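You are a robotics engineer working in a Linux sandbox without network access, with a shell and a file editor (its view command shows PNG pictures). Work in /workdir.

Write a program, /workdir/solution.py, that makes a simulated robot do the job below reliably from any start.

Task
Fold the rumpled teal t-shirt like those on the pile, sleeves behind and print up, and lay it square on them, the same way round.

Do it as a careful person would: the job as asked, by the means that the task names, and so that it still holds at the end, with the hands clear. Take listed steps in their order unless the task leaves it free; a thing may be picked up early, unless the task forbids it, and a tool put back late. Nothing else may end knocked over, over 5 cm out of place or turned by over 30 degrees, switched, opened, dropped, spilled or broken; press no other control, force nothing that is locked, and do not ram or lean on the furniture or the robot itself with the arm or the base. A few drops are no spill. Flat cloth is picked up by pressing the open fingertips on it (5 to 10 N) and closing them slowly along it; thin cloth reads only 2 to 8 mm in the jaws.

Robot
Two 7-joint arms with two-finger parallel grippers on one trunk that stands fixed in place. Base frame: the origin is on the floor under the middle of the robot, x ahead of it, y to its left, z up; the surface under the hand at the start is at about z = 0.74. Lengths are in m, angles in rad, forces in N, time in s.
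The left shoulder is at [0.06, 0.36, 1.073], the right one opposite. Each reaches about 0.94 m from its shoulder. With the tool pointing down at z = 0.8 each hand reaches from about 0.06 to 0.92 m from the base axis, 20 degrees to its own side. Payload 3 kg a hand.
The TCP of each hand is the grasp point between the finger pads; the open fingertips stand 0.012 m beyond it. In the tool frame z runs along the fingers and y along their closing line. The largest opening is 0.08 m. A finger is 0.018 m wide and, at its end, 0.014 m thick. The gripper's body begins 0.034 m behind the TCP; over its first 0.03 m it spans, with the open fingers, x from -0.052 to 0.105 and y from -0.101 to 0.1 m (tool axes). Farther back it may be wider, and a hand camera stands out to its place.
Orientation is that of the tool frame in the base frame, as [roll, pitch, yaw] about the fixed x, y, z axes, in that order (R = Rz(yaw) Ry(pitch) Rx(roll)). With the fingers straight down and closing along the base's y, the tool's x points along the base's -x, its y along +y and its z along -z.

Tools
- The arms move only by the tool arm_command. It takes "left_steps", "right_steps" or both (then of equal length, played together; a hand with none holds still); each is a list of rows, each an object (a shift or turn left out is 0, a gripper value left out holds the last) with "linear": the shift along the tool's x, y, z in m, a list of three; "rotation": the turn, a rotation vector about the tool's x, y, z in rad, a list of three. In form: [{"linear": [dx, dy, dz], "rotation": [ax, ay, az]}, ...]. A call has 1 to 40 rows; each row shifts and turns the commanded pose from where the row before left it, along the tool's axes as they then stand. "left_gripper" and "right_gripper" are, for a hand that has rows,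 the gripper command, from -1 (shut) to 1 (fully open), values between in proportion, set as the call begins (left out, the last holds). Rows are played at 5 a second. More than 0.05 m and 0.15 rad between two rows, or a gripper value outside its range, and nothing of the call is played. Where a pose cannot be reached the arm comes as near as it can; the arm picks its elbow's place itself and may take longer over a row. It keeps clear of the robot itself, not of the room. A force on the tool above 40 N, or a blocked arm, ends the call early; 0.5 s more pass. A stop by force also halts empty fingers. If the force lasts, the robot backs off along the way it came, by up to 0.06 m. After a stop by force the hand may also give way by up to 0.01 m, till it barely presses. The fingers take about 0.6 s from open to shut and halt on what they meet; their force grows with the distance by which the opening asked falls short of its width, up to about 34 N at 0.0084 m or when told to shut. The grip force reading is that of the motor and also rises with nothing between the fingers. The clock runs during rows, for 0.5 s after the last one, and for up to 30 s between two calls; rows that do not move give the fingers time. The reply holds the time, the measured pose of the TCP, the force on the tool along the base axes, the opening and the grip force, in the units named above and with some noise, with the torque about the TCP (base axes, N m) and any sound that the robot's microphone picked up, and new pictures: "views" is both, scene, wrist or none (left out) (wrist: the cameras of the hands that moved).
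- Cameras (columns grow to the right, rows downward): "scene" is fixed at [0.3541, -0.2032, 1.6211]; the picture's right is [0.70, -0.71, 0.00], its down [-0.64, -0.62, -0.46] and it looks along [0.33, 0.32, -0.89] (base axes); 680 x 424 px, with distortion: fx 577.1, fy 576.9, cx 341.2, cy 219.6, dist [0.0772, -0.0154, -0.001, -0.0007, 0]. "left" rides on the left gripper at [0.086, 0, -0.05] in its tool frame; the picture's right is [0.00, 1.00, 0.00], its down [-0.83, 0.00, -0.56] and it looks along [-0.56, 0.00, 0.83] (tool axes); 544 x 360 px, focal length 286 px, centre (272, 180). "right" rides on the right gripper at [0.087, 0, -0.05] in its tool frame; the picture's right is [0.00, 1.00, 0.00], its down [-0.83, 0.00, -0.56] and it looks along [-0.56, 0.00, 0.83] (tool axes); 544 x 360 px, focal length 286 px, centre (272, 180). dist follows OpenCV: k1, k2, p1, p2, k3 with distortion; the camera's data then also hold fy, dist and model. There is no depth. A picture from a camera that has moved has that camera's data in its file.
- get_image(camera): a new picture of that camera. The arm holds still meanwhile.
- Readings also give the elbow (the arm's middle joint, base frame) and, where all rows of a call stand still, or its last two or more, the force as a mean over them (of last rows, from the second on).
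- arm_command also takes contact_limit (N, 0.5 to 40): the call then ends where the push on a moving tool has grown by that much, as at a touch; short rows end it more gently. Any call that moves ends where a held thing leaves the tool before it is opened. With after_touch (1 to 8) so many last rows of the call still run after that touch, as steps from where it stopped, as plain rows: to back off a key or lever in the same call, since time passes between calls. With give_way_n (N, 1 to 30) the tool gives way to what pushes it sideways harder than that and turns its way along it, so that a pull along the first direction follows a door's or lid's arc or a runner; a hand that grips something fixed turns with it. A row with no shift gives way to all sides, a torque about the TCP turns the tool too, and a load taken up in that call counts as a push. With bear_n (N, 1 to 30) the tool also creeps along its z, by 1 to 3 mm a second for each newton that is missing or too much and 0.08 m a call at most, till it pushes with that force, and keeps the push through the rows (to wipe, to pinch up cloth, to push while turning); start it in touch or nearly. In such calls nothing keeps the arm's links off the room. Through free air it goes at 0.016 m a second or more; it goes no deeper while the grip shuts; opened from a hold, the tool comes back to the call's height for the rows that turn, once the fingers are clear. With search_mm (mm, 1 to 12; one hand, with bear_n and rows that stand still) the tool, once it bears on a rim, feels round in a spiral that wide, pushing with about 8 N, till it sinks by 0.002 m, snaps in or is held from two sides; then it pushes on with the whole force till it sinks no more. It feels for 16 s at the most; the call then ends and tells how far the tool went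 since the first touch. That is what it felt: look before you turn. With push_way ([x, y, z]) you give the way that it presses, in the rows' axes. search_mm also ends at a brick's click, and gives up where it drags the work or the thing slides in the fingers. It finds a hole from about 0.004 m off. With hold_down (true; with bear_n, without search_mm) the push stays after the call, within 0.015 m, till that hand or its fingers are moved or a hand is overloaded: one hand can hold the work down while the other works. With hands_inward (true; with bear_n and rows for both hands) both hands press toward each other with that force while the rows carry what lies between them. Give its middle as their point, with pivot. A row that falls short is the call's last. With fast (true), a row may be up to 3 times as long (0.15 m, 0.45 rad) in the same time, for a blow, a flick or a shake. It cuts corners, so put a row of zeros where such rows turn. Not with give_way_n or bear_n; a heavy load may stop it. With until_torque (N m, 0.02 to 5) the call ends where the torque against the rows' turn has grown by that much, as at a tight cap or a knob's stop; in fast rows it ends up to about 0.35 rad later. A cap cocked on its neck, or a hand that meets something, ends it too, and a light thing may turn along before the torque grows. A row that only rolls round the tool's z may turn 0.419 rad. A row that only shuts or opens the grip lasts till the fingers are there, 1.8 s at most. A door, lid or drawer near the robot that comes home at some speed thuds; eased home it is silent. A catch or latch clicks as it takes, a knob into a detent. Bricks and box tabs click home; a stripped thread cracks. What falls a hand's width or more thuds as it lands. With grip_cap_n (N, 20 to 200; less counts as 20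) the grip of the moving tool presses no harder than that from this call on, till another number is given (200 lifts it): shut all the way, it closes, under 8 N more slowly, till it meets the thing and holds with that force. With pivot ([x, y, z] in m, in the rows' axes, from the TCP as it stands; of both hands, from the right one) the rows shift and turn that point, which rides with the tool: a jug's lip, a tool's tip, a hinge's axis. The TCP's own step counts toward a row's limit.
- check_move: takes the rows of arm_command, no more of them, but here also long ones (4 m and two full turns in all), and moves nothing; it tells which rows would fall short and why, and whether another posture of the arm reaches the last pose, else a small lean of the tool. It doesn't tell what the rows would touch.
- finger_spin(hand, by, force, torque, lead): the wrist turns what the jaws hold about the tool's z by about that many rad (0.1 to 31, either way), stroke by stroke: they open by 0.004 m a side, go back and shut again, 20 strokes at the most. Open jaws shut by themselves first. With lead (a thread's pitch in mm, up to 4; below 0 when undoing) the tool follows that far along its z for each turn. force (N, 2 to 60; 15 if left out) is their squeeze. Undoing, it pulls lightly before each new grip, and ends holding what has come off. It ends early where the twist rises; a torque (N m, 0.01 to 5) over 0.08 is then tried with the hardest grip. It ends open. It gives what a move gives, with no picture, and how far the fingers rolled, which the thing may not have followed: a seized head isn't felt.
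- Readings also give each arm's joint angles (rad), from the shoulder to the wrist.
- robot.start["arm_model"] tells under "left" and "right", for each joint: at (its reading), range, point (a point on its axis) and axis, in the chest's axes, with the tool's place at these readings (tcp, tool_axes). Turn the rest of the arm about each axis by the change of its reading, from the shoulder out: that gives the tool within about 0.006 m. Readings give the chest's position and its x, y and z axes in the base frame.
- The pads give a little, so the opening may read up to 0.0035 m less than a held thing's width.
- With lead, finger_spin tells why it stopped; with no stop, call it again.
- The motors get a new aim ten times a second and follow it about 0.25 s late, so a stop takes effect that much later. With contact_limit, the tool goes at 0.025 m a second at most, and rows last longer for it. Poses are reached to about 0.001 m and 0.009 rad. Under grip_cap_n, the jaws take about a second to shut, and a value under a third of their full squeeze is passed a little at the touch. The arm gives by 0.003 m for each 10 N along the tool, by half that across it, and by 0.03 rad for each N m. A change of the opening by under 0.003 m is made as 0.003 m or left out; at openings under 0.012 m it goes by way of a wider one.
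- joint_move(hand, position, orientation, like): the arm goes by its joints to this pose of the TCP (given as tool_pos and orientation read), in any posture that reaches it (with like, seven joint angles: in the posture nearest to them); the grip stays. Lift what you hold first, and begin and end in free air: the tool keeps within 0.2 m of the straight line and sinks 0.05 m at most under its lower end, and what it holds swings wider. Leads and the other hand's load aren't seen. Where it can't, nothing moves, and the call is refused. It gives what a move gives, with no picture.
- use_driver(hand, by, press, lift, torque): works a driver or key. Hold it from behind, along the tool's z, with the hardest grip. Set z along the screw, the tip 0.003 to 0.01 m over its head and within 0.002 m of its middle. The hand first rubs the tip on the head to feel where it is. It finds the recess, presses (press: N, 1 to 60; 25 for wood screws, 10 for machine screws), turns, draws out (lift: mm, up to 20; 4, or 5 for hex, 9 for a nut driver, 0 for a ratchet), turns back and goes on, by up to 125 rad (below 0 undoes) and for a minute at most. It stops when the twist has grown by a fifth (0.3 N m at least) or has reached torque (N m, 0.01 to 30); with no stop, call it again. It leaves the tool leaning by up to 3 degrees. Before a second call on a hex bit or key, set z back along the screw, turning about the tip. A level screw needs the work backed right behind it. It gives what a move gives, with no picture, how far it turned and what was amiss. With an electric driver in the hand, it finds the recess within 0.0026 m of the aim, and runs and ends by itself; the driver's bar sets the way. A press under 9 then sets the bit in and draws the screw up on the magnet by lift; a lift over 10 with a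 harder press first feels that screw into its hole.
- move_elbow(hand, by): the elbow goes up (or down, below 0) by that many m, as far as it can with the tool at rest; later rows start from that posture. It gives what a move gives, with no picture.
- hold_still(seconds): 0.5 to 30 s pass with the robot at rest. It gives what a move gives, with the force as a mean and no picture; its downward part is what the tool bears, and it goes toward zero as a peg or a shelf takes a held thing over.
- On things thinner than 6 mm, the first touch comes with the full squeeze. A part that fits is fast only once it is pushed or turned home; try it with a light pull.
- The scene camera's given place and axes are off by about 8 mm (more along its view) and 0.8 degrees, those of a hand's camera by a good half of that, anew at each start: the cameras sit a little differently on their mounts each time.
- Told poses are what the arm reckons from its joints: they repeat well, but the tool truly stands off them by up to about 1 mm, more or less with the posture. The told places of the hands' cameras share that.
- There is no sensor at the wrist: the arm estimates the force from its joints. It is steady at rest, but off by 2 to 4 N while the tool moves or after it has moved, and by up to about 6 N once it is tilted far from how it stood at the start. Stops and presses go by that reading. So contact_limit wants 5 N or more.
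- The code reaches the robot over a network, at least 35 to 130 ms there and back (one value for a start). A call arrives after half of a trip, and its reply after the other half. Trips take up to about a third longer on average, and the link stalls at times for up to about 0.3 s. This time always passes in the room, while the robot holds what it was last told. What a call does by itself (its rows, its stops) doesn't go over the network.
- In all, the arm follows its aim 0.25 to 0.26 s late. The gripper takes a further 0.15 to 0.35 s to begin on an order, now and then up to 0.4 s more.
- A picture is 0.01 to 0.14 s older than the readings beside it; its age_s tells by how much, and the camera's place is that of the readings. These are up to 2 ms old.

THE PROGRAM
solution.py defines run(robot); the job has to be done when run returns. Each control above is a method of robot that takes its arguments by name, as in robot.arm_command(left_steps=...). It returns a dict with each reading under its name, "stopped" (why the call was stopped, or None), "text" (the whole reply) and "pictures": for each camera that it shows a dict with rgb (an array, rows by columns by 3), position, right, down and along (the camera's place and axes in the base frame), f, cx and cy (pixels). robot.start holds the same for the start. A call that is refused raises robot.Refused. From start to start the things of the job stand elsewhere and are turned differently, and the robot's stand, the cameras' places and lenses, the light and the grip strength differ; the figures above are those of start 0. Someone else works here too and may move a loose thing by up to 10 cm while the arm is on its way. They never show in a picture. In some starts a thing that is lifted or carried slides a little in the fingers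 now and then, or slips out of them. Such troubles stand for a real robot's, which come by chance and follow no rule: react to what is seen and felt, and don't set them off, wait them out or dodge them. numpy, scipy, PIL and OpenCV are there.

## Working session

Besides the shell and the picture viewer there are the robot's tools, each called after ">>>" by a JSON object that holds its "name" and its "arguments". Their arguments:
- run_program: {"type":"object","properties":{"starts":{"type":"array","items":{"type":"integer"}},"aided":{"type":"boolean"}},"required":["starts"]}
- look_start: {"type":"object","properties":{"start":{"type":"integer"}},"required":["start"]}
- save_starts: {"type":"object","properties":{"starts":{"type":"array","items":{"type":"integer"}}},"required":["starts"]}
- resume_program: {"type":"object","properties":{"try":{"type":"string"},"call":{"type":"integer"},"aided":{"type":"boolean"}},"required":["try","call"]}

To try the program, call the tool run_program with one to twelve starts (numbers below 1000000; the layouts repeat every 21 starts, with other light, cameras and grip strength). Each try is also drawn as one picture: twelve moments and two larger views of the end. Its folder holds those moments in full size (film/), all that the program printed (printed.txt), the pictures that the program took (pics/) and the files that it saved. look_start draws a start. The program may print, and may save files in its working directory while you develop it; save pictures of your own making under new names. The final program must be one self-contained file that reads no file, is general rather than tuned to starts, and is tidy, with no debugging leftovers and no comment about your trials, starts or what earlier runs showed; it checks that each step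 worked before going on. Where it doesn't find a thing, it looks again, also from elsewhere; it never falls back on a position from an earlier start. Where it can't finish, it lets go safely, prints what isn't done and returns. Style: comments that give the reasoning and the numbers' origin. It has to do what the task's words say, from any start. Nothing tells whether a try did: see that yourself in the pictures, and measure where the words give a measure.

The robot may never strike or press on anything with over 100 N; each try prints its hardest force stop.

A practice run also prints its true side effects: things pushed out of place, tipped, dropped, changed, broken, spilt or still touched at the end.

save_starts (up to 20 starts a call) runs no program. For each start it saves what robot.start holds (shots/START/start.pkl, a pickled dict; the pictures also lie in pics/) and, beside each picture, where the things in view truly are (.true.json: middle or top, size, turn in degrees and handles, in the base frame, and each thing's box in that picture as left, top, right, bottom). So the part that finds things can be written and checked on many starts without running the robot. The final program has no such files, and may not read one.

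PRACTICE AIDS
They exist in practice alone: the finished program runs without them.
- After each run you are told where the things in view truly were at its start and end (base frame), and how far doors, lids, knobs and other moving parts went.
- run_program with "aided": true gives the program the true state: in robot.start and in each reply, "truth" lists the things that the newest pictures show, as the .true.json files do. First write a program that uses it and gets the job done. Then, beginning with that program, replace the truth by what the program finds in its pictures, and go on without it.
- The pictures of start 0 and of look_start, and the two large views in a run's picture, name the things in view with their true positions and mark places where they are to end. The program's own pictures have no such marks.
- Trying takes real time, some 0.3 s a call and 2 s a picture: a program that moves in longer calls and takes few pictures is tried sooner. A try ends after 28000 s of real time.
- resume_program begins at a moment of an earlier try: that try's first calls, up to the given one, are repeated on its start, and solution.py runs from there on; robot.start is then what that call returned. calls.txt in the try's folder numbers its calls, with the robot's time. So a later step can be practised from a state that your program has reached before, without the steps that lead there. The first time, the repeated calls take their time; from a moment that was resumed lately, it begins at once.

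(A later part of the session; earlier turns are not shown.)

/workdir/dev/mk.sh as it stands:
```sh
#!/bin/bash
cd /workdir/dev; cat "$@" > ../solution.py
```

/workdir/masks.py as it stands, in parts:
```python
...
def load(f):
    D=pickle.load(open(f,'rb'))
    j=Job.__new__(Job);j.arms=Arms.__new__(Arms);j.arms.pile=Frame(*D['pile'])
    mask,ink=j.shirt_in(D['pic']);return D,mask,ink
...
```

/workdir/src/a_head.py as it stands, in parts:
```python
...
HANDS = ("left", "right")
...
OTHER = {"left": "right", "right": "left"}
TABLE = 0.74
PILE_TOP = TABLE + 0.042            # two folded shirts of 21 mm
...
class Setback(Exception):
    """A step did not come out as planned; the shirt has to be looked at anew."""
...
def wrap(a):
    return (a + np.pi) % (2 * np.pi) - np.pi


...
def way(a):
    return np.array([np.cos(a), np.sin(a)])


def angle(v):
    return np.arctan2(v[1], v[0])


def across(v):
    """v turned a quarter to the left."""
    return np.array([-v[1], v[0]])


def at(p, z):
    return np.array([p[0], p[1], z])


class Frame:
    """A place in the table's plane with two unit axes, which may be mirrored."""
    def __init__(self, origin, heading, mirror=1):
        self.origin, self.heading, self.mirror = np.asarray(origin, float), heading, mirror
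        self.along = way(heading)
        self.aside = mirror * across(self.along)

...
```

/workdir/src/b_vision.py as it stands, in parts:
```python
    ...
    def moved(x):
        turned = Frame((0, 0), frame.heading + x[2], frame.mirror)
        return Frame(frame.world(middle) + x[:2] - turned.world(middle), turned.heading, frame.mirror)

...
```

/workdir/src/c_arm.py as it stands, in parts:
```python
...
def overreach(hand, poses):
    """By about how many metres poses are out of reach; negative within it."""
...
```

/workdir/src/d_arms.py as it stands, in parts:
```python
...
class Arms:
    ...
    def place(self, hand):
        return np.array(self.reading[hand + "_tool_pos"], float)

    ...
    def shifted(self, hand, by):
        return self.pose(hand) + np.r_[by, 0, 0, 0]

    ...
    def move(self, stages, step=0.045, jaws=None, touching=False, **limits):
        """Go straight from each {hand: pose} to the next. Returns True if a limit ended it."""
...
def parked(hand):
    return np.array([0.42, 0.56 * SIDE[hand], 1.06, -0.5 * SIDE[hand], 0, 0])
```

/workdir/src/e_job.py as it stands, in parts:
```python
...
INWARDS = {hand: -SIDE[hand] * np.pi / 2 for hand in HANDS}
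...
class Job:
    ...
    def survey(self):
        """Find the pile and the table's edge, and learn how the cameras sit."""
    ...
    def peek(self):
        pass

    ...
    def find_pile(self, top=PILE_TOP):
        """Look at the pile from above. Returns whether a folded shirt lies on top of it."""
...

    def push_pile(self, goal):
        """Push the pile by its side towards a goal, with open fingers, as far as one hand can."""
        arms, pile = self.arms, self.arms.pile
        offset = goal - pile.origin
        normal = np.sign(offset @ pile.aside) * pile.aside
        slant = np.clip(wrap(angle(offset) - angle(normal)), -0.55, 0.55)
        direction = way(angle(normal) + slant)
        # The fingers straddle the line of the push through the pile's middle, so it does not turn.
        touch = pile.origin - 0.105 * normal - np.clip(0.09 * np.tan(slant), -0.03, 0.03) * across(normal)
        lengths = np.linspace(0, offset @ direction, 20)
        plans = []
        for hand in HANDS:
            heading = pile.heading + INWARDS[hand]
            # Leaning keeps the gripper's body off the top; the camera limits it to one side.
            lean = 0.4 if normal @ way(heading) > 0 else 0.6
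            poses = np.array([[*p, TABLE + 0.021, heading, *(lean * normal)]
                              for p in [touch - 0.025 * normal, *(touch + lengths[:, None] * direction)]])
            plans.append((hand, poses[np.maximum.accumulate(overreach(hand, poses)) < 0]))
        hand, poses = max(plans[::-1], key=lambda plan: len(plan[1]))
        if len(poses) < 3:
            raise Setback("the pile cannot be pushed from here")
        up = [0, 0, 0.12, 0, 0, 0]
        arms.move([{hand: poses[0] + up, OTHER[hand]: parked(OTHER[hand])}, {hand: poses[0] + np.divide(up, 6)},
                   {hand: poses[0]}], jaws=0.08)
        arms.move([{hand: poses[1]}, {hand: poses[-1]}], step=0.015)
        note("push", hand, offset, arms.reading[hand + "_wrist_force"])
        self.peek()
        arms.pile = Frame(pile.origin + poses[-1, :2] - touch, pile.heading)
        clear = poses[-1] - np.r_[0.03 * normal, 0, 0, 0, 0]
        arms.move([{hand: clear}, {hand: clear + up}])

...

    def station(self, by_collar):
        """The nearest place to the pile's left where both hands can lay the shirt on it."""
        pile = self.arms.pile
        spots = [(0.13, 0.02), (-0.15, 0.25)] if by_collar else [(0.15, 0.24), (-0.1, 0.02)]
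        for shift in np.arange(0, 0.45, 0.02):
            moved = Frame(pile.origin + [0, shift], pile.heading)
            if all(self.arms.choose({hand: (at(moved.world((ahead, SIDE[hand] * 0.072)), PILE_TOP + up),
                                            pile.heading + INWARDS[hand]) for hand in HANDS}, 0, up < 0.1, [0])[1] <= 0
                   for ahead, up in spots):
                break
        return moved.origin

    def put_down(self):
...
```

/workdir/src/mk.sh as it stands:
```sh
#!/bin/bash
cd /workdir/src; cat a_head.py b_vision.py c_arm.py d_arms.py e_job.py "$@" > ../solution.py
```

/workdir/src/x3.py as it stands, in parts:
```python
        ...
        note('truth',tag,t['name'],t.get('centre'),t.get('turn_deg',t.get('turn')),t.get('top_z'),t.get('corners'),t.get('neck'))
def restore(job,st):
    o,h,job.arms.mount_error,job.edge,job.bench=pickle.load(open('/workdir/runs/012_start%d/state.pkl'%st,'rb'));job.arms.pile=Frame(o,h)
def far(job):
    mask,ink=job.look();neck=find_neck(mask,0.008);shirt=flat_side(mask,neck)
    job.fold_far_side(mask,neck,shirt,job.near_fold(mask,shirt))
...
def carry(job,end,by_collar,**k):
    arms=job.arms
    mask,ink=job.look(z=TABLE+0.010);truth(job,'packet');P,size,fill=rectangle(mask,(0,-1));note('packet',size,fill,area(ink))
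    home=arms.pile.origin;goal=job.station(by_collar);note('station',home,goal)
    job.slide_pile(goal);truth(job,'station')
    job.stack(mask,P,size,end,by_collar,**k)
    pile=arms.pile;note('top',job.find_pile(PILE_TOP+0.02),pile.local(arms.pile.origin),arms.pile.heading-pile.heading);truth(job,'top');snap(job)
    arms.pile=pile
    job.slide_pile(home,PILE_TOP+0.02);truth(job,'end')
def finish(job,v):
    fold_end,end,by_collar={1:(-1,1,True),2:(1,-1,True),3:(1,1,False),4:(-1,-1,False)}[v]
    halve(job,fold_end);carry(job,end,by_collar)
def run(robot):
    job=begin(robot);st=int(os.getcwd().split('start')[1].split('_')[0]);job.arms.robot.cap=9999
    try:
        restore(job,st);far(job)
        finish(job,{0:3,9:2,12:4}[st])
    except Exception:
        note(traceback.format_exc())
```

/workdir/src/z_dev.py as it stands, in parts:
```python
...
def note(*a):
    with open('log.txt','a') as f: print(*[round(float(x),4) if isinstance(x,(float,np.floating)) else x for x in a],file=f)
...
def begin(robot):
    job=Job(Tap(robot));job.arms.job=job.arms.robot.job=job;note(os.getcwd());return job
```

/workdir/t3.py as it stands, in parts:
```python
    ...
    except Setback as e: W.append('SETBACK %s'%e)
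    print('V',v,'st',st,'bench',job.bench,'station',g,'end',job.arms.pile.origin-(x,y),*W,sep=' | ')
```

View /workdir/m.png

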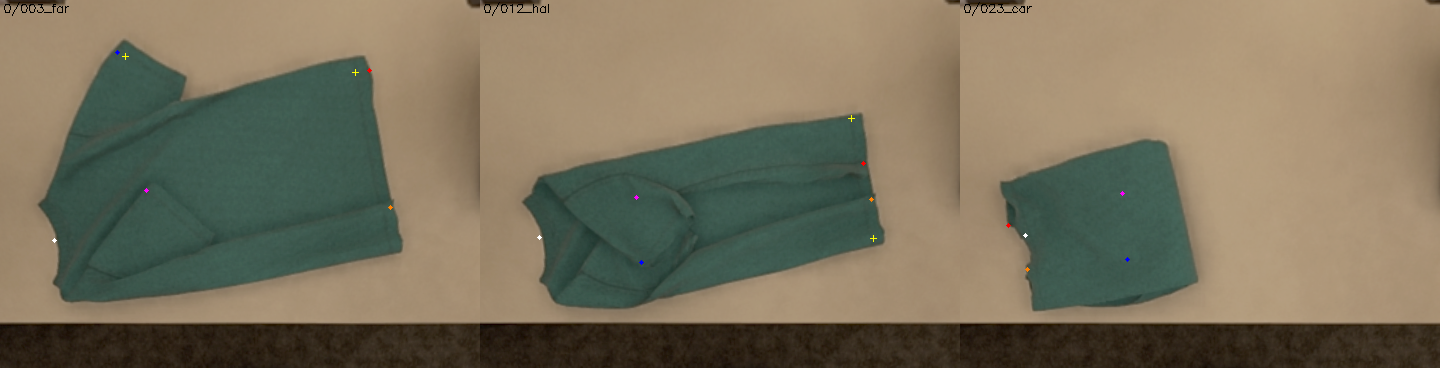

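```bash
cd /workdir; python3 -c "
import pickle;print(pickle.load(open('runs/012_start0/state.pkl','rb'))[:2])"; tail -5 runs/013_start0/calls.txt; head -3 runs/013_start0/calls.txt; cd src
sed -i 's/self.origin, self.heading, self.mirror = np.asarray(origin, float), heading, mirror/self.origin, self.heading, self.mirror = np.asarray(origin, float), wrap(heading), mirror/' a_head.py
python3 - <<'E'
s=open('x3.py').read()
s=s.replace("""        restore(job,st);far(job)
        finish(job,{0:3,9:2,12:4}[st])""","""        restore(job,st)
        carry(job,1,False)""")
open('x4.py','w').write(s)
E
./mk.sh z_dev.py x4.py
```

```text
(array([ 0.64710049, -0.3240356 ]), np.float64(6.155560614226142))
94 236.4 s arm_command
95 237.6 s arm_command
96 243.7 s arm_command
97 243.7 s get_image
98 243.9 s get_image
1 2.2 s arm_command
2 2.2 s get_image
3 2.2 s get_image
```

>>> {"name": "resume_program", "arguments": {"try": "013_start0", "call": 96, "aided": true}}

```text
start 0: the program ran to its end; ended at 253 s after 5 calls; force stops 1, the hardest at 40 N; side effects: crew pile was pushed out of place; picture: runs/014_start0/film.png
truly, at the start (base frame, m): teal t-shirt middle [0.685, -0.023, 0.768], its own corners (two of the hem, then the upper outer ends) [[0.62, -0.014, 0.742], [0.66, -0.096, 0.742], [0.694, -0.119, 0.741], [0.63, 0.053, 0.741]], the middle of its top edge [0.786, -0.03, 0.742], 20% lying open; folded teal t-shirt middle [0.669, -0.326, 0.771], turned -98.0 degrees; folded teal t-shirt middle [0.679, -0.33, 0.75], turned -100.0 degrees
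truly, at the end (base frame, m): teal t-shirt middle [0.555, 0.192, 0.753], its own corners (two of the hem, then the upper outer ends) [[0.557, 0.32, 0.75], [0.502, 0.297, 0.751], [0.597, 0.178, 0.747], [0.515, 0.172, 0.751]], the middle of its top edge [0.545, 0.299, 0.741], 26% lying open; folded teal t-shirt middle [0.673, -0.203, 0.771], turned -97.0 degrees; folded teal t-shirt middle [0.683, -0.209, 0.75], turned -97.0 degrees
```

```bash
cd /workdir; cut -c1-220 runs/014_start0/log.txt; ls runs/014_start0 runs/014_start0/pics
```

```text
/workdir/runs/014_start0
1 t=245.2 carry/look L [0.541 0.081 1.184] w79.4 g0 fz-2 R [ 0.643 -0.425  1.073] w79.7 g0 fz-2  r2
truth packet teal t-shirt [0.555, 0.192, 0.753] None 0.776 [[0.451, 0.287, 0.757], [0.486, 0.085, 0.755], [0.655, 0.123, 0.753], [0.611, 0.329, 0.751]] [0.545, 0.299, 0.741]
truth packet folded teal t-shirt [0.669, -0.326, 0.771] None None None None
truth packet folded teal t-shirt [0.679, -0.33, 0.75] None None None None
packet [0.21  0.191] 0.8919 0.0
station [ 0.666 -0.327] [ 0.666 -0.187]
4 t=250.2 slide_pile/push_pile L [0.421 0.561 1.06 ] w79.4 g0 fz-1 R [ 0.661 -0.457  0.761] w79.7 g0 fz-0  r5
5 t=253.2 slide_pile/push_pile R [ 0.665 -0.306  0.764] w79.7 g0 fz-1 stopped in row 12 (right hand): the force on the tool passed its limit at 40 N (the readings are from after th r6
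Traceback (most recent call last):
  File "solution.py", line 991, in run
    carry(job,1,False)
    ~~~~~^^^^^^^^^^^^^
  File "solution.py", line 979, in carry
    job.slide_pile(goal);truth(job,'station')
    ~~~~~~~~~~~~~~^^^^^^
  File "solution.py", line 901, in slide_pile
    self.push_pile(goal)
    ~~~~~~~~~~~~~~^^^^^^
  File "solution.py", line 890, in push_pile
    arms.move([{hand: poses[1]}, {hand: poses[-1]}], step=0.015)
    ~~~~~~~~~^^^^^^^^^^^^^^^^^^^^^^^^^^^^^^^^^^^^^^^^^^^^^^^^^^^
  File "solution.py", line 451, in move
    raise Setback(stopped)
<run_path>.Setback: stopped in row 12 (right hand): the force on the tool passed its limit at 40 N (the readings are from after the stop); the commanded pose is now the measured one

runs/014_start0:
002_carry_r.pkl
003_carry_l.pkl
calls.txt
film
film.png
log.txt
pics
printed.txt
solution.py

runs/014_start0/pics:
129_right.json
129_right.png
130_left.json
130_left.png
```

View /workdir/runs/014_start0/film.png

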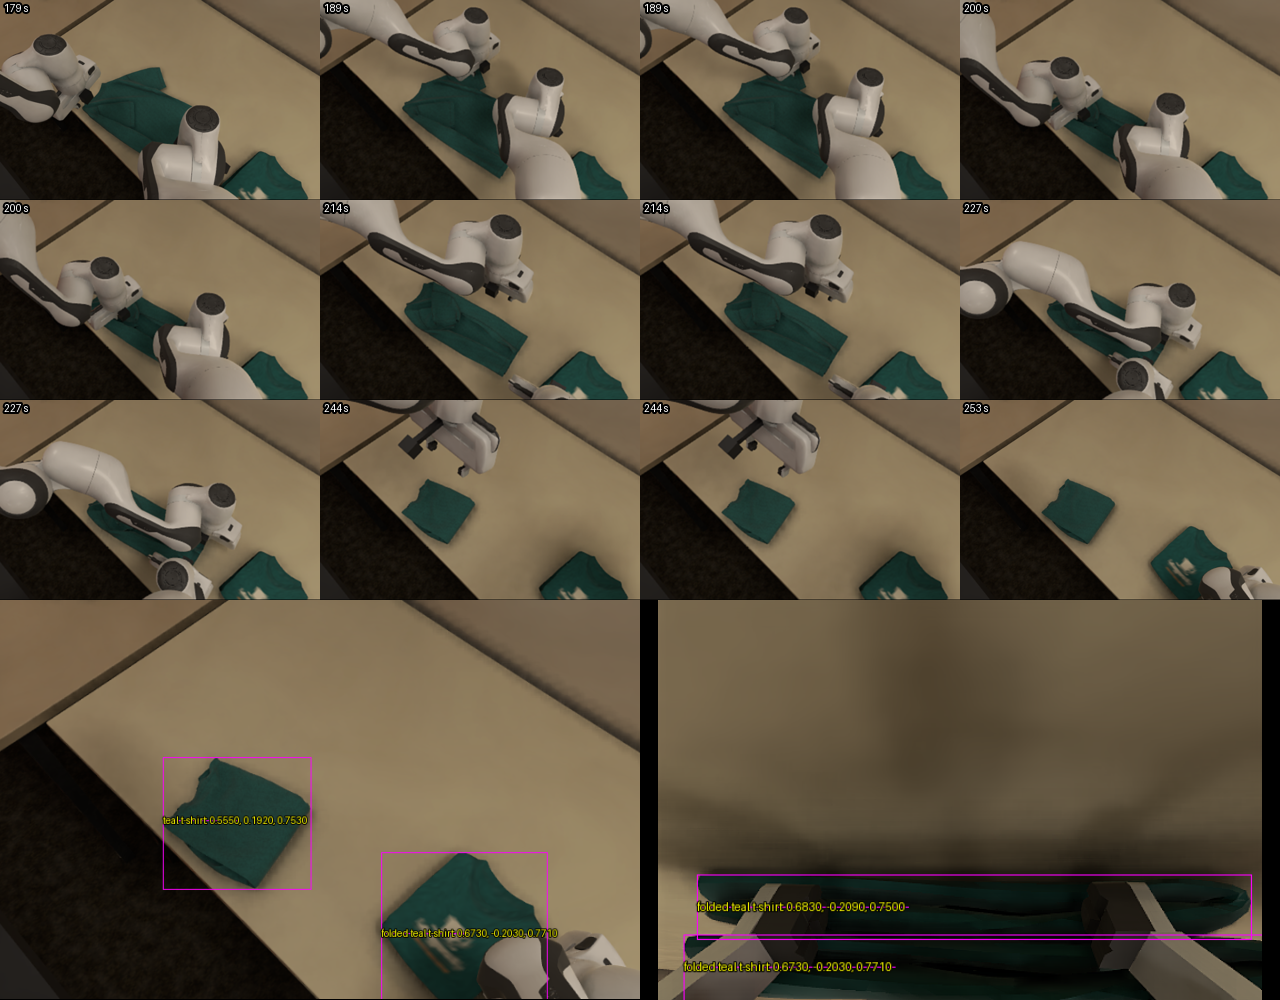

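```bash
cd /workdir/src; python3 - <<'E'
s=open('e_job.py').read()
s=s.replace('''    def push_pile(self, goal):''','''    def push_pile(self, goal, leans=(0.4, 0.6), height=0.021, climb=0.0, step=0.015):''')
s=s.replace('''lean = 0.4 if normal @ way(heading) > 0 else 0.6''','''lean = leans[0] if normal @ way(heading) > 0 else leans[1]''')
s=s.replace('''[[*p, TABLE + 0.021, heading''','''[[*p, TABLE + height, heading''')
s=s.replace('''arms.move([{hand: poses[1]}, {hand: poses[-1]}], step=0.015)''','''arms.move([{hand: poses[1]}, {hand: poses[-1] + [0, 0, climb, 0, 0, 0]}], step=step)''')
s=s.replace('''clear = poses[-1] - np.r_[0.03 * normal, 0, 0, 0, 0]''','''clear = poses[-1] - np.r_[0.03 * normal, -climb, 0, 0, 0]''')
open('e_job.py','w').write(s)
E
cat > x5.py <<'E'
def truth(job,tag):
    note('truth',tag,*[(t.get('centre') or t.get('middle'),{k:v for k,v in t.items() if 'turn' in k or 'yaw' in k}) for t in job.arms.robot.truth or [] if 'folded' in t['name']])
def run(robot):
    job=begin(robot);st=int(os.getcwd().split('start')[1].split('_')[0]);job.arms.robot.cap=9999;arms=job.arms
    try:
        job.survey();job.find_pile();home=arms.pile.origin;truth(job,'home');note('pile',home,arms.pile.heading)
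        for k in (dict(),dict(leans=(0.3,0.6),height=0.019,climb=0.005),dict(leans=(0.3,0.6),height=0.019,climb=0.005,step=0.008),dict(leans=(0,0.5),height=0.019,climb=0.005)):
            note('==',k)
            for dy in (-0.1,0.05):
                try: job.push_pile(home+[0,dy],**k)
                except Setback as e:
                    note('SETBACK',e,arms.reading['right_wrist_force']);arms.move([{h:arms.shifted(h,[0,0,0.08]) for h in HANDS}]);arms.pile=Frame(home+[0,dy/2],arms.pile.heading)
                note('pile',job.find_pile(),arms.pile.origin-home,arms.pile.heading);truth(job,dy)
    except Exception:
        note(traceback.format_exc())
E
./mk.sh z_dev.py x5.py
```

```text
(no output)
```

>>> {"name": "run_program", "arguments": {"starts": [0,7,17,16,6,11], "aided": true}}

```text
start 0: the program ran to its end; ended at 136 s after 67 calls; force stops 2, the hardest at 40 N; side effects: none; picture: runs/015_start0/film.png
truly, at the start (base frame, m): teal t-shirt middle [0.685, -0.023, 0.768], its own corners (two of the hem, then the upper outer ends) [[0.62, -0.014, 0.742], [0.66, -0.096, 0.742], [0.694, -0.119, 0.741], [0.63, 0.053, 0.741]], the middle of its top edge [0.786, -0.03, 0.742], 20% lying open; folded teal t-shirt middle [0.669, -0.326, 0.771], turned -98.0 degrees; folded teal t-shirt middle [0.679, -0.33, 0.75], turned -100.0 degrees
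truly, at the end (base frame, m): teal t-shirt middle [0.685, -0.023, 0.766], its own corners (two of the hem, then the upper outer ends) [[0.62, -0.014, 0.742], [0.661, -0.095, 0.742], [0.695, -0.119, 0.741], [0.63, 0.053, 0.741]], the middle of its top edge [0.786, -0.03, 0.742], 20% lying open; folded teal t-shirt middle [0.669, -0.278, 0.771], turned -94.0 degrees; folded teal t-shirt middle [0.681, -0.284, 0.75], turned -94.0 degrees

start 7: the program ran to its end; ended at 133 s after 67 calls; force stops 3, the hardest at 40 N; side effects: none; picture: runs/015_start7/film.png
truly, at the start (base frame, m): teal t-shirt middle [0.584, -0.029, 0.768], its own corners (two of the hem, then the upper outer ends) [[0.534, 0.013, 0.742], [0.524, -0.078, 0.742], [0.54, -0.115, 0.741], [0.578, 0.064, 0.741]], the middle of its top edge [0.666, -0.089, 0.742], 21% lying open; folded teal t-shirt middle [0.634, -0.34, 0.771], turned -120.0 degrees; folded teal t-shirt middle [0.643, -0.337, 0.75], turned -122.0 degrees
truly, at the end (base frame, m): teal t-shirt middle [0.584, -0.029, 0.768], its own corners (two of the hem, then the upper outer ends) [[0.534, 0.013, 0.742], [0.524, -0.078, 0.742], [0.54, -0.115, 0.741], [0.578, 0.064, 0.741]], the middle of its top edge [0.666, -0.089, 0.742], 21% lying open; folded teal t-shirt middle [0.651, -0.304, 0.771], turned -121.0 degrees; folded teal t-shirt middle [0.658, -0.309, 0.75], turned -121.0 degrees

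start 17: the program ran to its end; ended at 141 s after 65 calls; force stops 3, the hardest at 40 N; side effects: none; picture: runs/015_start17/film.png
truly, at the start (base frame, m): teal t-shirt middle [0.57, -0.16, 0.768], its own corners (two of the hem, then the upper outer ends) [[0.505, -0.151, 0.742], [0.545, -0.233, 0.742], [0.579, -0.256, 0.741], [0.515, -0.084, 0.741]], the middle of its top edge [0.672, -0.167, 0.742], 21% lying open; folded teal t-shirt middle [0.595, -0.428, 0.771], turned -74.0 degrees; folded teal t-shirt middle [0.605, -0.416, 0.75], turned -77.0 degrees
truly, at the end (base frame, m): teal t-shirt middle [0.581, -0.206, 0.761], its own corners (two of the hem, then the upper outer ends) [[0.516, -0.187, 0.741], [0.54, -0.281, 0.742], [0.574, -0.285, 0.75], [0.537, -0.057, 0.751]], the middle of its top edge [0.698, -0.207, 0.746], 25% lying open; folded teal t-shirt middle [0.581, -0.385, 0.771], turned -69.0 degrees; folded teal t-shirt middle [0.586, -0.387, 0.75], turned -70.0 degrees

start 16: the program ran to its end; ended at 143 s after 65 calls; force stops 3, the hardest at 40 N; side effects: none; picture: runs/015_start16/film.png
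truly, at the start (base frame, m): teal t-shirt middle [0.699, -0.096, 0.768], its own corners (two of the hem, then the upper outer ends) [[0.634, -0.085, 0.742], [0.673, -0.169, 0.742], [0.706, -0.192, 0.741], [0.645, -0.019, 0.741]], the middle of its top edge [0.8, -0.105, 0.742], 21% lying open; folded teal t-shirt middle [0.71, -0.412, 0.771], turned -92.0 degrees; folded teal t-shirt middle [0.72, -0.411, 0.75], turned -95.0 degrees
truly, at the end (base frame, m): teal t-shirt middle [0.699, -0.096, 0.767], its own corners (two of the hem, then the upper outer ends) [[0.634, -0.085, 0.742], [0.673, -0.168, 0.742], [0.706, -0.192, 0.741], [0.645, -0.019, 0.741]], the middle of its top edge [0.8, -0.105, 0.742], 21% lying open; folded teal t-shirt middle [0.71, -0.366, 0.771], turned -86.0 degrees; folded teal t-shirt middle [0.722, -0.364, 0.75], turned -86.0 degrees

start 6: the program ran to its end; ended at 126 s after 63 calls; force stops 4, the hardest at 40 N; side effects: none; picture: runs/015_start6/film.png
truly, at the start (base frame, m): teal t-shirt middle [0.517, 0.002, 0.768], its own corners (two of the hem, then the upper outer ends) [[0.458, 0.031, 0.742], [0.47, -0.06, 0.742], [0.495, -0.092, 0.741], [0.489, 0.091, 0.741]], the middle of its top edge [0.611, -0.037, 0.742], 21% lying open; folded teal t-shirt middle [0.516, -0.425, 0.771], turned -108.0 degrees; folded teal t-shirt middle [0.525, -0.424, 0.75], turned -110.0 degrees
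truly, at the end (base frame, m): teal t-shirt middle [0.517, 0.002, 0.768], its own corners (two of the hem, then the upper outer ends) [[0.458, 0.031, 0.742], [0.47, -0.06, 0.742], [0.495, -0.092, 0.741], [0.489, 0.091, 0.741]], the middle of its top edge [0.611, -0.037, 0.742], 21% lying open; folded teal t-shirt middle [0.521, -0.378, 0.771], turned -103.0 degrees; folded teal t-shirt middle [0.532, -0.387, 0.75], turned -104.0 degrees

start 11: the program ran to its end; ended at 145 s after 67 calls; force stops 2, the hardest at 40 N; side effects: crew pile was pushed out of place; picture: runs/015_start11/film.png
truly, at the start (base frame, m): teal t-shirt middle [0.622, -0.077, 0.768], its own corners (two of the hem, then the upper outer ends) [[0.557, -0.065, 0.742], [0.594, -0.149, 0.742], [0.627, -0.173, 0.741], [0.57, 0.001, 0.741]], the middle of its top edge [0.723, -0.088, 0.742], 20% lying open; folded teal t-shirt middle [0.624, -0.315, 0.771], turned -115.0 degrees; folded teal t-shirt middle [0.633, -0.31, 0.75], turned -117.0 degrees
truly, at the end (base frame, m): teal t-shirt middle [0.58, -0.111, 0.759], its own corners (two of the hem, then the upper outer ends) [[0.515, -0.096, 0.742], [0.549, -0.186, 0.743], [0.573, -0.181, 0.753], [0.541, 0.033, 0.745]], the middle of its top edge [0.691, -0.133, 0.745], 22% lying open; folded teal t-shirt middle [0.618, -0.265, 0.771], turned -77.0 degrees; folded teal t-shirt middle [0.636, -0.258, 0.75], turned -77.0 degrees
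```

```bash
cd /workdir; for s in 0 7 17 16 6 11; do grep -h "runs\|^==\|^push\|^pile\|SETB\|Error\|^truth" runs/015_start$s/log.txt | cut -c1-190; done
```

```text
/workdir/runs/015_start0
truth home ([0.669, -0.326, 0.771], {'yaw': -98.0}) ([0.679, -0.33, 0.75], {'yaw': -100.0})
pile [ 0.666 -0.325] -0.1311
== {}
SETBACK stopped in row 9 (right hand): the force on the tool passed its limit at 40 N (the readings are from after the stop); the commanded pose is now the measured one [0.8, -1.1, -0.5]
pile True [ 0.001 -0.075] -0.1258
truth -0.1 ([0.67, -0.402, 0.771], {'yaw': -97.0}) ([0.681, -0.406, 0.75], {'yaw': -100.0})
push right [-0.001  0.125] [0.0, 0.5, -0.8]
pile True [0.011 0.045] -0.0603
truth 0.05 ([0.68, -0.28, 0.771], {'yaw': -94.0}) ([0.69, -0.282, 0.75], {'yaw': -96.0})
== {'leans': (0.3, 0.6), 'height': 0.019, 'climb': 0.005}
SETBACK stopped in row 7 (right hand): the force on the tool passed its limit at 40 N (the readings are from after the stop); the commanded pose is now the measured one [1.7, -0.3, -0.1]
pile True [0.01 0.  ] -0.0855
truth -0.1 ([0.678, -0.324, 0.771], {'yaw': -95.0}) ([0.688, -0.327, 0.75], {'yaw': -96.0})
push right [-0.01  0.05] [0.7, 0.5, -1.8]
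pile True [0.006 0.046] -0.0337
truth 0.05 ([0.674, -0.28, 0.771], {'yaw': -93.0}) ([0.684, -0.282, 0.75], {'yaw': -94.0})
== {'leans': (0.3, 0.6), 'height': 0.019, 'climb': 0.005, 'step': 0.008}
push right [-0.006 -0.146] [0.4, 4.0, 6.5]
pile True [ 0.002 -0.097] -0.078
truth -0.1 ([0.671, -0.422, 0.771], {'yaw': -95.0}) ([0.68, -0.424, 0.75], {'yaw': -95.0})
push right [-0.002  0.147] [0.9, -1.8, 3.7]
pile True [0.009 0.047] -0.0554
truth 0.05 ([0.678, -0.278, 0.771], {'yaw': -93.0}) ([0.687, -0.282, 0.75], {'yaw': -94.0})
== {'leans': (0, 0.5), 'height': 0.019, 'climb': 0.005}
push right [-0.009 -0.147] [1.4, 4.0, 6.4]
pile True [ 0.002 -0.097] -0.0962
truth -0.1 ([0.67, -0.422, 0.771], {'yaw': -96.0}) ([0.68, -0.426, 0.75], {'yaw': -96.0})
push right [-0.002  0.147] [1.5, -1.2, -0.9]
pile True [0.001 0.046] -0.0611
truth 0.05 ([0.669, -0.278, 0.771], {'yaw': -94.0}) ([0.681, -0.284, 0.75], {'yaw': -94.0})
/workdir/runs/015_start7
truth home ([0.634, -0.34, 0.771], {'yaw': -120.0}) ([0.643, -0.337, 0.75], {'yaw': -122.0})
pile [ 0.631 -0.339] -0.5138
== {}
SETBACK stopped in row 9 (right hand): the force on the tool passed its limit at 40 N (the readings are from after the stop); the commanded pose is now the measured one [0.1, -0.1, 1.2]
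pile True [-0.007 -0.072] -0.521
truth -0.1 ([0.626, -0.412, 0.771], {'yaw': -119.0}) ([0.635, -0.41, 0.75], {'yaw': -122.0})
push right [0.007 0.122] [0.5, -0.7, 2.6]
pile True [0.008 0.043] -0.4789
truth 0.05 ([0.642, -0.298, 0.771], {'yaw': -119.0}) ([0.65, -0.298, 0.75], {'yaw': -119.0})
== {'leans': (0.3, 0.6), 'height': 0.019, 'climb': 0.005}
SETBACK stopped in row 8 (right hand): the force on the tool passed its limit at 40 N (the readings are from after the stop); the commanded pose is now the measured one [0.4, -0.9, 0.6]
pile True [-0.002 -0.016] -0.5348
truth -0.1 ([0.633, -0.354, 0.771], {'yaw': -120.0}) ([0.64, -0.355, 0.75], {'yaw': -121.0})
push right [0.002 0.066] [-2.1, 0.4, -0.3]
pile True [0.019 0.036] -0.4954
truth 0.05 ([0.653, -0.306, 0.771], {'yaw': -119.0}) ([0.66, -0.306, 0.75], {'yaw': -120.0})
== {'leans': (0.3, 0.6), 'height': 0.019, 'climb': 0.005, 'step': 0.008}
push right [-0.019 -0.136] [1.0, 3.4, 7.3]
pile True [-0.01  -0.092] -0.5493
truth -0.1 ([0.625, -0.431, 0.771], {'yaw': -121.0}) ([0.632, -0.43, 0.75], {'yaw': -122.0})
push right [0.01  0.142] [-2.5, -3.6, 3.6]
pile True [0.028 0.029] -0.5302
truth 0.05 ([0.664, -0.312, 0.771], {'yaw': -121.0}) ([0.671, -0.314, 0.75], {'yaw': -121.0})
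== {'leans': (0, 0.5), 'height': 0.019, 'climb': 0.005}
SETBACK stopped in row 11 (right hand): the force on the tool passed its limit at 40 N (the readings are from after the stop); the commanded pose is now the measured one [0.6, 0.1, 0.2]
pile True [-0.002 -0.067] -0.5758
truth -0.1 ([0.632, -0.407, 0.771], {'yaw': -123.0}) ([0.639, -0.408, 0.75], {'yaw': -123.0})
push right [0.002 0.117] [-0.3, -1.5, 0.7]
pile True [0.017 0.037] -0.5258
truth 0.05 ([0.651, -0.304, 0.771], {'yaw': -121.0}) ([0.658, -0.309, 0.75], {'yaw': -121.0})
/workdir/runs/015_start17
truth home ([0.595, -0.428, 0.771], {'yaw': -74.0}) ([0.605, -0.416, 0.75], {'yaw': -77.0})
pile [ 0.592 -0.429] 0.2764
== {}
SETBACK stopped in row 4 (right hand): the force on the tool passed its limit at 40 N (the readings are from after the stop); the commanded pose is now the measured one [2.8, -0.4, -2.6]
pile True [ 0.    -0.011] 0.2859
truth -0.1 ([0.596, -0.44, 0.771], {'yaw': -74.0}) ([0.606, -0.428, 0.75], {'yaw': -77.0})
push right [-0.     0.061] [1.4, -2.0, -0.2]
pile True [-0.008  0.043] 0.3431
truth 0.05 ([0.587, -0.384, 0.771], {'yaw': -71.0}) ([0.595, -0.378, 0.75], {'yaw': -72.0})
== {'leans': (0.3, 0.6), 'height': 0.019, 'climb': 0.005}
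SETBACK stopped in row 10 (right hand): the force on the tool passed its limit at 40 N (the readings are from after the stop); the commanded pose is now the measured one [0.1, 0.7, -5.1]
pile True [ 0.004 -0.04 ] 0.3582
truth -0.1 ([0.601, -0.469, 0.771], {'yaw': -71.0}) ([0.608, -0.461, 0.75], {'yaw': -71.0})
push right [-0.004  0.09 ] [0.5, -1.4, 1.5]
pile True [-0.01   0.041] 0.389
truth 0.05 ([0.585, -0.387, 0.771], {'yaw': -68.0}) ([0.592, -0.385, 0.75], {'yaw': -68.0})
== {'leans': (0.3, 0.6), 'height': 0.019, 'climb': 0.005, 'step': 0.008}
SETBACK stopped in row 12 (right hand): the force on the tool passed its limit at 40 N (the readings are from after the stop); the commanded pose is now the measured one [-0.9, -0.3, 0.4]
pile True [-0.002 -0.007] 0.3431
truth -0.1 ([0.593, -0.433, 0.771], {'yaw': -70.0}) ([0.598, -0.428, 0.75], {'yaw': -69.0})
push right [0.002 0.057] [1.5, -2.3, 1.8]
pile True [-0.01   0.041] 0.3728
truth 0.05 ([0.584, -0.386, 0.771], {'yaw': -69.0}) ([0.59, -0.384, 0.75], {'yaw': -69.0})
== {'leans': (0, 0.5), 'height': 0.019, 'climb': 0.005}
push right [ 0.01  -0.141] [2.8, 0.2, -1.4]
pile True [ 0.005 -0.094] 0.3236
truth -0.1 ([0.601, -0.522, 0.771], {'yaw': -72.0}) ([0.607, -0.522, 0.75], {'yaw': -73.0})
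push right [-0.005  0.144] [1.4, -2.2, -0.1]
pile True [-0.014  0.042] 0.3544
truth 0.05 ([0.581, -0.385, 0.771], {'yaw': -69.0}) ([0.586, -0.387, 0.75], {'yaw': -70.0})
/workdir/runs/015_start16
truth home ([0.71, -0.412, 0.771], {'yaw': -92.0}) ([0.72, -0.411, 0.75], {'yaw': -95.0})
pile [ 0.705 -0.414] -0.0386
== {}
SETBACK stopped in row 7 (right hand): the force on the tool passed its limit at 40 N (the readings are from after the stop); the commanded pose is now the measured one [-0.7, -0.8, -2.3]
pile True [-0.002 -0.044] -0.0339
truth -0.1 ([0.709, -0.456, 0.771], {'yaw': -92.0}) ([0.719, -0.456, 0.75], {'yaw': -94.0})
push right [0.002 0.094] [-2.5, -1.0, 0.5]
pile True [0.    0.045] 0.0233
truth 0.05 ([0.711, -0.368, 0.771], {'yaw': -89.0}) ([0.72, -0.365, 0.75], {'yaw': -90.0})
== {'leans': (0.3, 0.6), 'height': 0.019, 'climb': 0.005}
SETBACK stopped in row 8 (right hand): the force on the tool passed its limit at 40 N (the readings are from after the stop); the commanded pose is now the measured one [-2.6, -0.4, -3.6]
pile True [ 0.001 -0.015] 0.0073
truth -0.1 ([0.712, -0.427, 0.771], {'yaw': -90.0}) ([0.722, -0.425, 0.75], {'yaw': -92.0})
push right [-0.001  0.065] [0.1, -3.0, -0.3]
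pile True [0.001 0.046] 0.0442
truth 0.05 ([0.71, -0.366, 0.771], {'yaw': -88.0}) ([0.722, -0.363, 0.75], {'yaw': -88.0})
== {'leans': (0.3, 0.6), 'height': 0.019, 'climb': 0.005, 'step': 0.008}
push right [-0.001 -0.146] [0.3, 4.4, 7.5]
pile True [ 0.002 -0.098] 0.0183
truth -0.1 ([0.714, -0.51, 0.771], {'yaw': -90.0}) ([0.724, -0.509, 0.75], {'yaw': -90.0})
push right [-0.002  0.148] [-1.9, -2.7, -1.0]
pile True [0.002 0.045] 0.0627
truth 0.05 ([0.711, -0.367, 0.771], {'yaw': -87.0}) ([0.723, -0.363, 0.75], {'yaw': -87.0})
== {'leans': (0, 0.5), 'height': 0.019, 'climb': 0.005}
SETBACK stopped in row 12 (right hand): the force on the tool passed its limit at 40 N (the readings are from after the stop); the commanded pose is now the measured one [-2.0, 0.6, -0.9]
pile True [ 0.008 -0.095] 0.0363
truth -0.1 ([0.719, -0.507, 0.771], {'yaw': -88.0}) ([0.731, -0.504, 0.75], {'yaw': -88.0})
push right [-0.008  0.145] [-1.7, -1.3, -2.9]
pile True [0.001 0.046] 0.0737
truth 0.05 ([0.71, -0.366, 0.771], {'yaw': -86.0}) ([0.722, -0.364, 0.75], {'yaw': -86.0})
/workdir/runs/015_start6
truth home ([0.516, -0.425, 0.771], {'yaw': -108.0}) ([0.525, -0.424, 0.75], {'yaw': -110.0})
pile [ 0.513 -0.423] -0.2919
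== {}
SETBACK stopped in row 6 (right hand): the force on the tool passed its limit at 40 N (the readings are from after the stop); the commanded pose is now the measured one [-0.1, -1.0, -0.8]
pile True [-0.001 -0.03 ] -0.2934
truth -0.1 ([0.515, -0.452, 0.771], {'yaw': -107.0}) ([0.525, -0.452, 0.75], {'yaw': -109.0})
push right [0.001 0.08 ] [0.5, -3.1, 5.2]
pile True [0.006 0.044] -0.2396
truth 0.05 ([0.523, -0.379, 0.771], {'yaw': -105.0}) ([0.532, -0.383, 0.75], {'yaw': -106.0})
== {'leans': (0.3, 0.6), 'height': 0.019, 'climb': 0.005}
SETBACK stopped in row 10 (right hand): the force on the tool passed its limit at 40 N (the readings are from after the stop); the commanded pose is now the measured one [-0.6, 0.3, -2.8]
pile True [ 0.001 -0.047] -0.2595
truth -0.1 ([0.517, -0.47, 0.771], {'yaw': -105.0}) ([0.526, -0.473, 0.75], {'yaw': -106.0})
push right [-0.001  0.097] [-0.3, -3.5, 2.4]
pile True [0.012 0.043] -0.2227
truth 0.05 ([0.528, -0.381, 0.771], {'yaw': -103.0}) ([0.538, -0.387, 0.75], {'yaw': -104.0})
== {'leans': (0.3, 0.6), 'height': 0.019, 'climb': 0.005, 'step': 0.008}
SETBACK stopped in row 19 (right hand): the force on the tool passed its limit at 40 N (the readings are from after the stop); the commanded pose is now the measured one [1.1, -0.2, -2.5]
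pile True [-0.002 -0.061] -0.2618
truth -0.1 ([0.515, -0.484, 0.771], {'yaw': -106.0}) ([0.525, -0.488, 0.75], {'yaw': -106.0})
push right [0.002 0.111] [1.0, -5.0, 3.9]
pile True [0.013 0.041] -0.2155
truth 0.05 ([0.53, -0.383, 0.771], {'yaw': -103.0}) ([0.54, -0.39, 0.75], {'yaw': -104.0})
== {'leans': (0, 0.5), 'height': 0.019, 'climb': 0.005}
SETBACK stopped in row 6 (right hand): the force on the tool passed its limit at 40 N (the readings are from after the stop); the commanded pose is now the measured one [2.3, 0.4, -1.9]
pile True [0.01  0.015] -0.258
truth -0.1 ([0.527, -0.407, 0.771], {'yaw': -105.0}) ([0.537, -0.414, 0.75], {'yaw': -105.0})
push right [-0.01   0.035] [1.4, -2.6, 0.2]
pile True [0.005 0.046] -0.2151
truth 0.05 ([0.521, -0.378, 0.771], {'yaw': -103.0}) ([0.532, -0.387, 0.75], {'yaw': -104.0})
/workdir/runs/015_start11
truth home ([0.624, -0.315, 0.771], {'yaw': -115.0}) ([0.633, -0.31, 0.75], {'yaw': -117.0})
pile [ 0.619 -0.312] -0.4289
== {}
SETBACK stopped in row 6 (right hand): the force on the tool passed its limit at 40 N (the readings are from after the stop); the commanded pose is now the measured one [0.1, 0.4, 1.2]
pile True [-0.002 -0.033] -0.4327
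truth -0.1 ([0.622, -0.346, 0.771], {'yaw': -115.0}) ([0.63, -0.343, 0.75], {'yaw': -117.0})
push right [0.002 0.083] [-1.8, -0.7, 5.2]
pile True [0.003 0.044] -0.405
truth 0.05 ([0.628, -0.271, 0.771], {'yaw': -113.0}) ([0.636, -0.27, 0.75], {'yaw': -114.0})
== {'leans': (0.3, 0.6), 'height': 0.019, 'climb': 0.005}
push right [-0.003 -0.144] [1.2, 6.2, 14.3]
pile True [ 0.005 -0.101] -0.2271
truth -0.1 ([0.628, -0.415, 0.771], {'yaw': -104.0}) ([0.64, -0.417, 0.75], {'yaw': -102.0})
SETBACK stopped in row 13 (right hand): the force on the tool passed its limit at 40 N (the readings are from after the stop); the commanded pose is now the measured one [0.7, 2.0, 0.9]
pile True [0.011 0.024] -0.2041
truth 0.05 ([0.635, -0.289, 0.771], {'yaw': -102.0}) ([0.65, -0.3, 0.75], {'yaw': -102.0})
== {'leans': (0.3, 0.6), 'height': 0.019, 'climb': 0.005, 'step': 0.008}
push right [-0.011 -0.124] [0.3, 4.7, 10.1]
pile True [ 0.022 -0.108] 0.0578
truth -0.1 ([0.645, -0.421, 0.771], {'yaw': -88.0}) ([0.665, -0.414, 0.75], {'yaw': -87.0})
push right [-0.022  0.158] [2.3, -4.0, 7.9]
pile True [0.006 0.047] 0.0847
truth 0.05 ([0.629, -0.265, 0.771], {'yaw': -85.0}) ([0.649, -0.262, 0.75], {'yaw': -85.0})
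== {'leans': (0, 0.5), 'height': 0.019, 'climb': 0.005}
push right [-0.006 -0.147] [-0.6, 5.5, 20.6]
pile True [ 0.011 -0.111] 0.1992
truth -0.1 ([0.633, -0.424, 0.771], {'yaw': -79.0}) ([0.652, -0.418, 0.75], {'yaw': -80.0})
push right [-0.011  0.161] [1.1, 0.1, 0.8]
pile True [-0.005  0.047] 0.2249
truth 0.05 ([0.618, -0.265, 0.771], {'yaw': -77.0}) ([0.636, -0.258, 0.75], {'yaw': -77.0})
```

```bash
cd /workdir/src; python3 - <<'E'
s=open('e_job.py').read()
i=s.index('    def push_pile');j=s.index('    def station')
s=s[:i]+'''    def push_pile(self, goal, lean):
        """Push the pile by its side towards a goal, with open fingers, as far as one hand can."""
        arms, pile = self.arms, self.arms.pile
        offset = goal.origin - pile.origin
        facing = Frame(pile.origin, pile.heading + np.clip(wrap(goal.heading - pile.heading), -0.1, 0.1))
        normal = np.sign(offset @ pile.aside) * facing.aside
        slant = np.clip(wrap(angle(offset) - angle(normal)), -0.6, 0.6)
        direction = way(angle(normal) + slant)
        # The fingers straddle the line of the push through the pile's middle, so it does not turn.
        touch = pile.origin - 0.1 * normal - np.clip(0.09 * np.tan(slant), -0.025, 0.025) * across(normal)
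        path = [touch - 0.025 * normal, *(touch + np.linspace(0, offset @ direction, 20)[:, None] * direction)]
        plans = []
        for hand in HANDS[::-1]:
            poses = np.array([[*p, TABLE + 0.018, facing.heading + INWARDS[hand], *(lean * normal)] for p in path])
            plans.append((hand, poses[np.maximum.accumulate(overreach(hand, poses)) < 0]))
        hand, poses = max(plans, key=lambda plan: len(plan[1]))
        if len(poses) < 3:
            raise Setback("the pile cannot be pushed from here")
        up = np.array([0, 0, 1, 0, 0, 0])
        arms.move([{hand: poses[0] + 0.12 * up, OTHER[hand]: parked(OTHER[hand])}, {hand: poses[0] + 0.02 * up},
                   {hand: poses[0]}], jaws=0.08)
        # The fingers rise a little as they go, since pressing the pile down would jam it.
        jammed = arms.move([{hand: poses[1]}, {hand: poses[-1] + 0.004 * up}], step=0.005, contact_limit=15)
        note("push", hand, offset, jammed, arms.reading[hand + "_wrist_force"])
        self.peek()
        arms.pile = Frame(pile.origin + arms.place(hand)[:2] - touch, facing.heading)
        arms.move([{hand: arms.shifted(hand, at(-back * normal, rise))} for back, rise in ((0.015, 0.005), (0.04, 0.12))])

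    def slide_pile(self, goal, loaded=False):
        for _ in range(6):
            if abs((goal.origin - self.arms.pile.origin) @ self.arms.pile.aside) < 0.015:
                break
            self.push_pile(goal, 0.3 * loaded)
            seen = self.find_pile(PILE_TOP + 0.02 * loaded)
            note("pile", seen, self.arms.pile.origin - goal.origin, self.arms.pile.heading)

'''+s[j:]
s=s.replace("        return moved.origin\n","        return moved\n")
open('e_job.py','w').write(s)
for f in ('x3.py','x4.py'):
    s=open(f).read()
    s=s.replace("home=arms.pile.origin;goal=job.station(by_collar);note('station',home,goal)","home=arms.pile;goal=job.station(by_collar);note('station',home.origin,goal.origin)").replace("job.slide_pile(home,PILE_TOP+0.02)","job.slide_pile(home,True)")
    open(f,'w').write(s)
E
sed -i "s/'station',g,/'station',g.origin,/" ../t3.py; ./mk.sh z_dev.py x4.py; cd ..; python3 t3.py 3 0,9,7
```

```text
V | 3 | st | 0 | bench | [0.465 0.08 ] | station | [ 0.669 -0.186] | end | [0. 0.]
V | 3 | st | 9 | bench | [0.425 0.07 ] | station | [ 0.677 -0.233] | end | [-0.  0.] | pinch_end:814 [ 0.178 -0.029  0.009] | pinch:474 [ 0.04  -0.037  0.009]
V | 3 | st | 7 | bench | [0.425 0.092] | station | [ 0.634 -0.16 ] | end | [ 0. -0.] | pinch_end:814 [ 0.178 -0.037  0.007] | pinch:474 [ 0.038 -0.051  0.007]
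```

>>> {"name": "resume_program", "arguments": {"try": "013_start0", "call": 96, "aided": true}}

```text
start 0: the program ran to its end; ended at 315 s after 31 calls; force stops 0; side effects: none; picture: runs/016_start0/film.png
truly, at the start (base frame, m): teal t-shirt middle [0.685, -0.023, 0.768], its own corners (two of the hem, then the upper outer ends) [[0.62, -0.014, 0.742], [0.66, -0.096, 0.742], [0.694, -0.119, 0.741], [0.63, 0.053, 0.741]], the middle of its top edge [0.786, -0.03, 0.742], 20% lying open; folded teal t-shirt middle [0.669, -0.326, 0.771], turned -98.0 degrees; folded teal t-shirt middle [0.679, -0.33, 0.75], turned -100.0 degrees
truly, at the end (base frame, m): teal t-shirt middle [0.639, -0.328, 0.795], its own corners (two of the hem, then the upper outer ends) [[0.755, -0.282, 0.789], [0.712, -0.414, 0.783], [0.676, -0.303, 0.807], [0.653, -0.362, 0.791]], the middle of its top edge [0.753, -0.342, 0.783], 28% lying open; folded teal t-shirt middle [0.645, -0.326, 0.771], turned -100.0 degrees; folded teal t-shirt middle [0.654, -0.337, 0.75], turned -101.0 degrees
```

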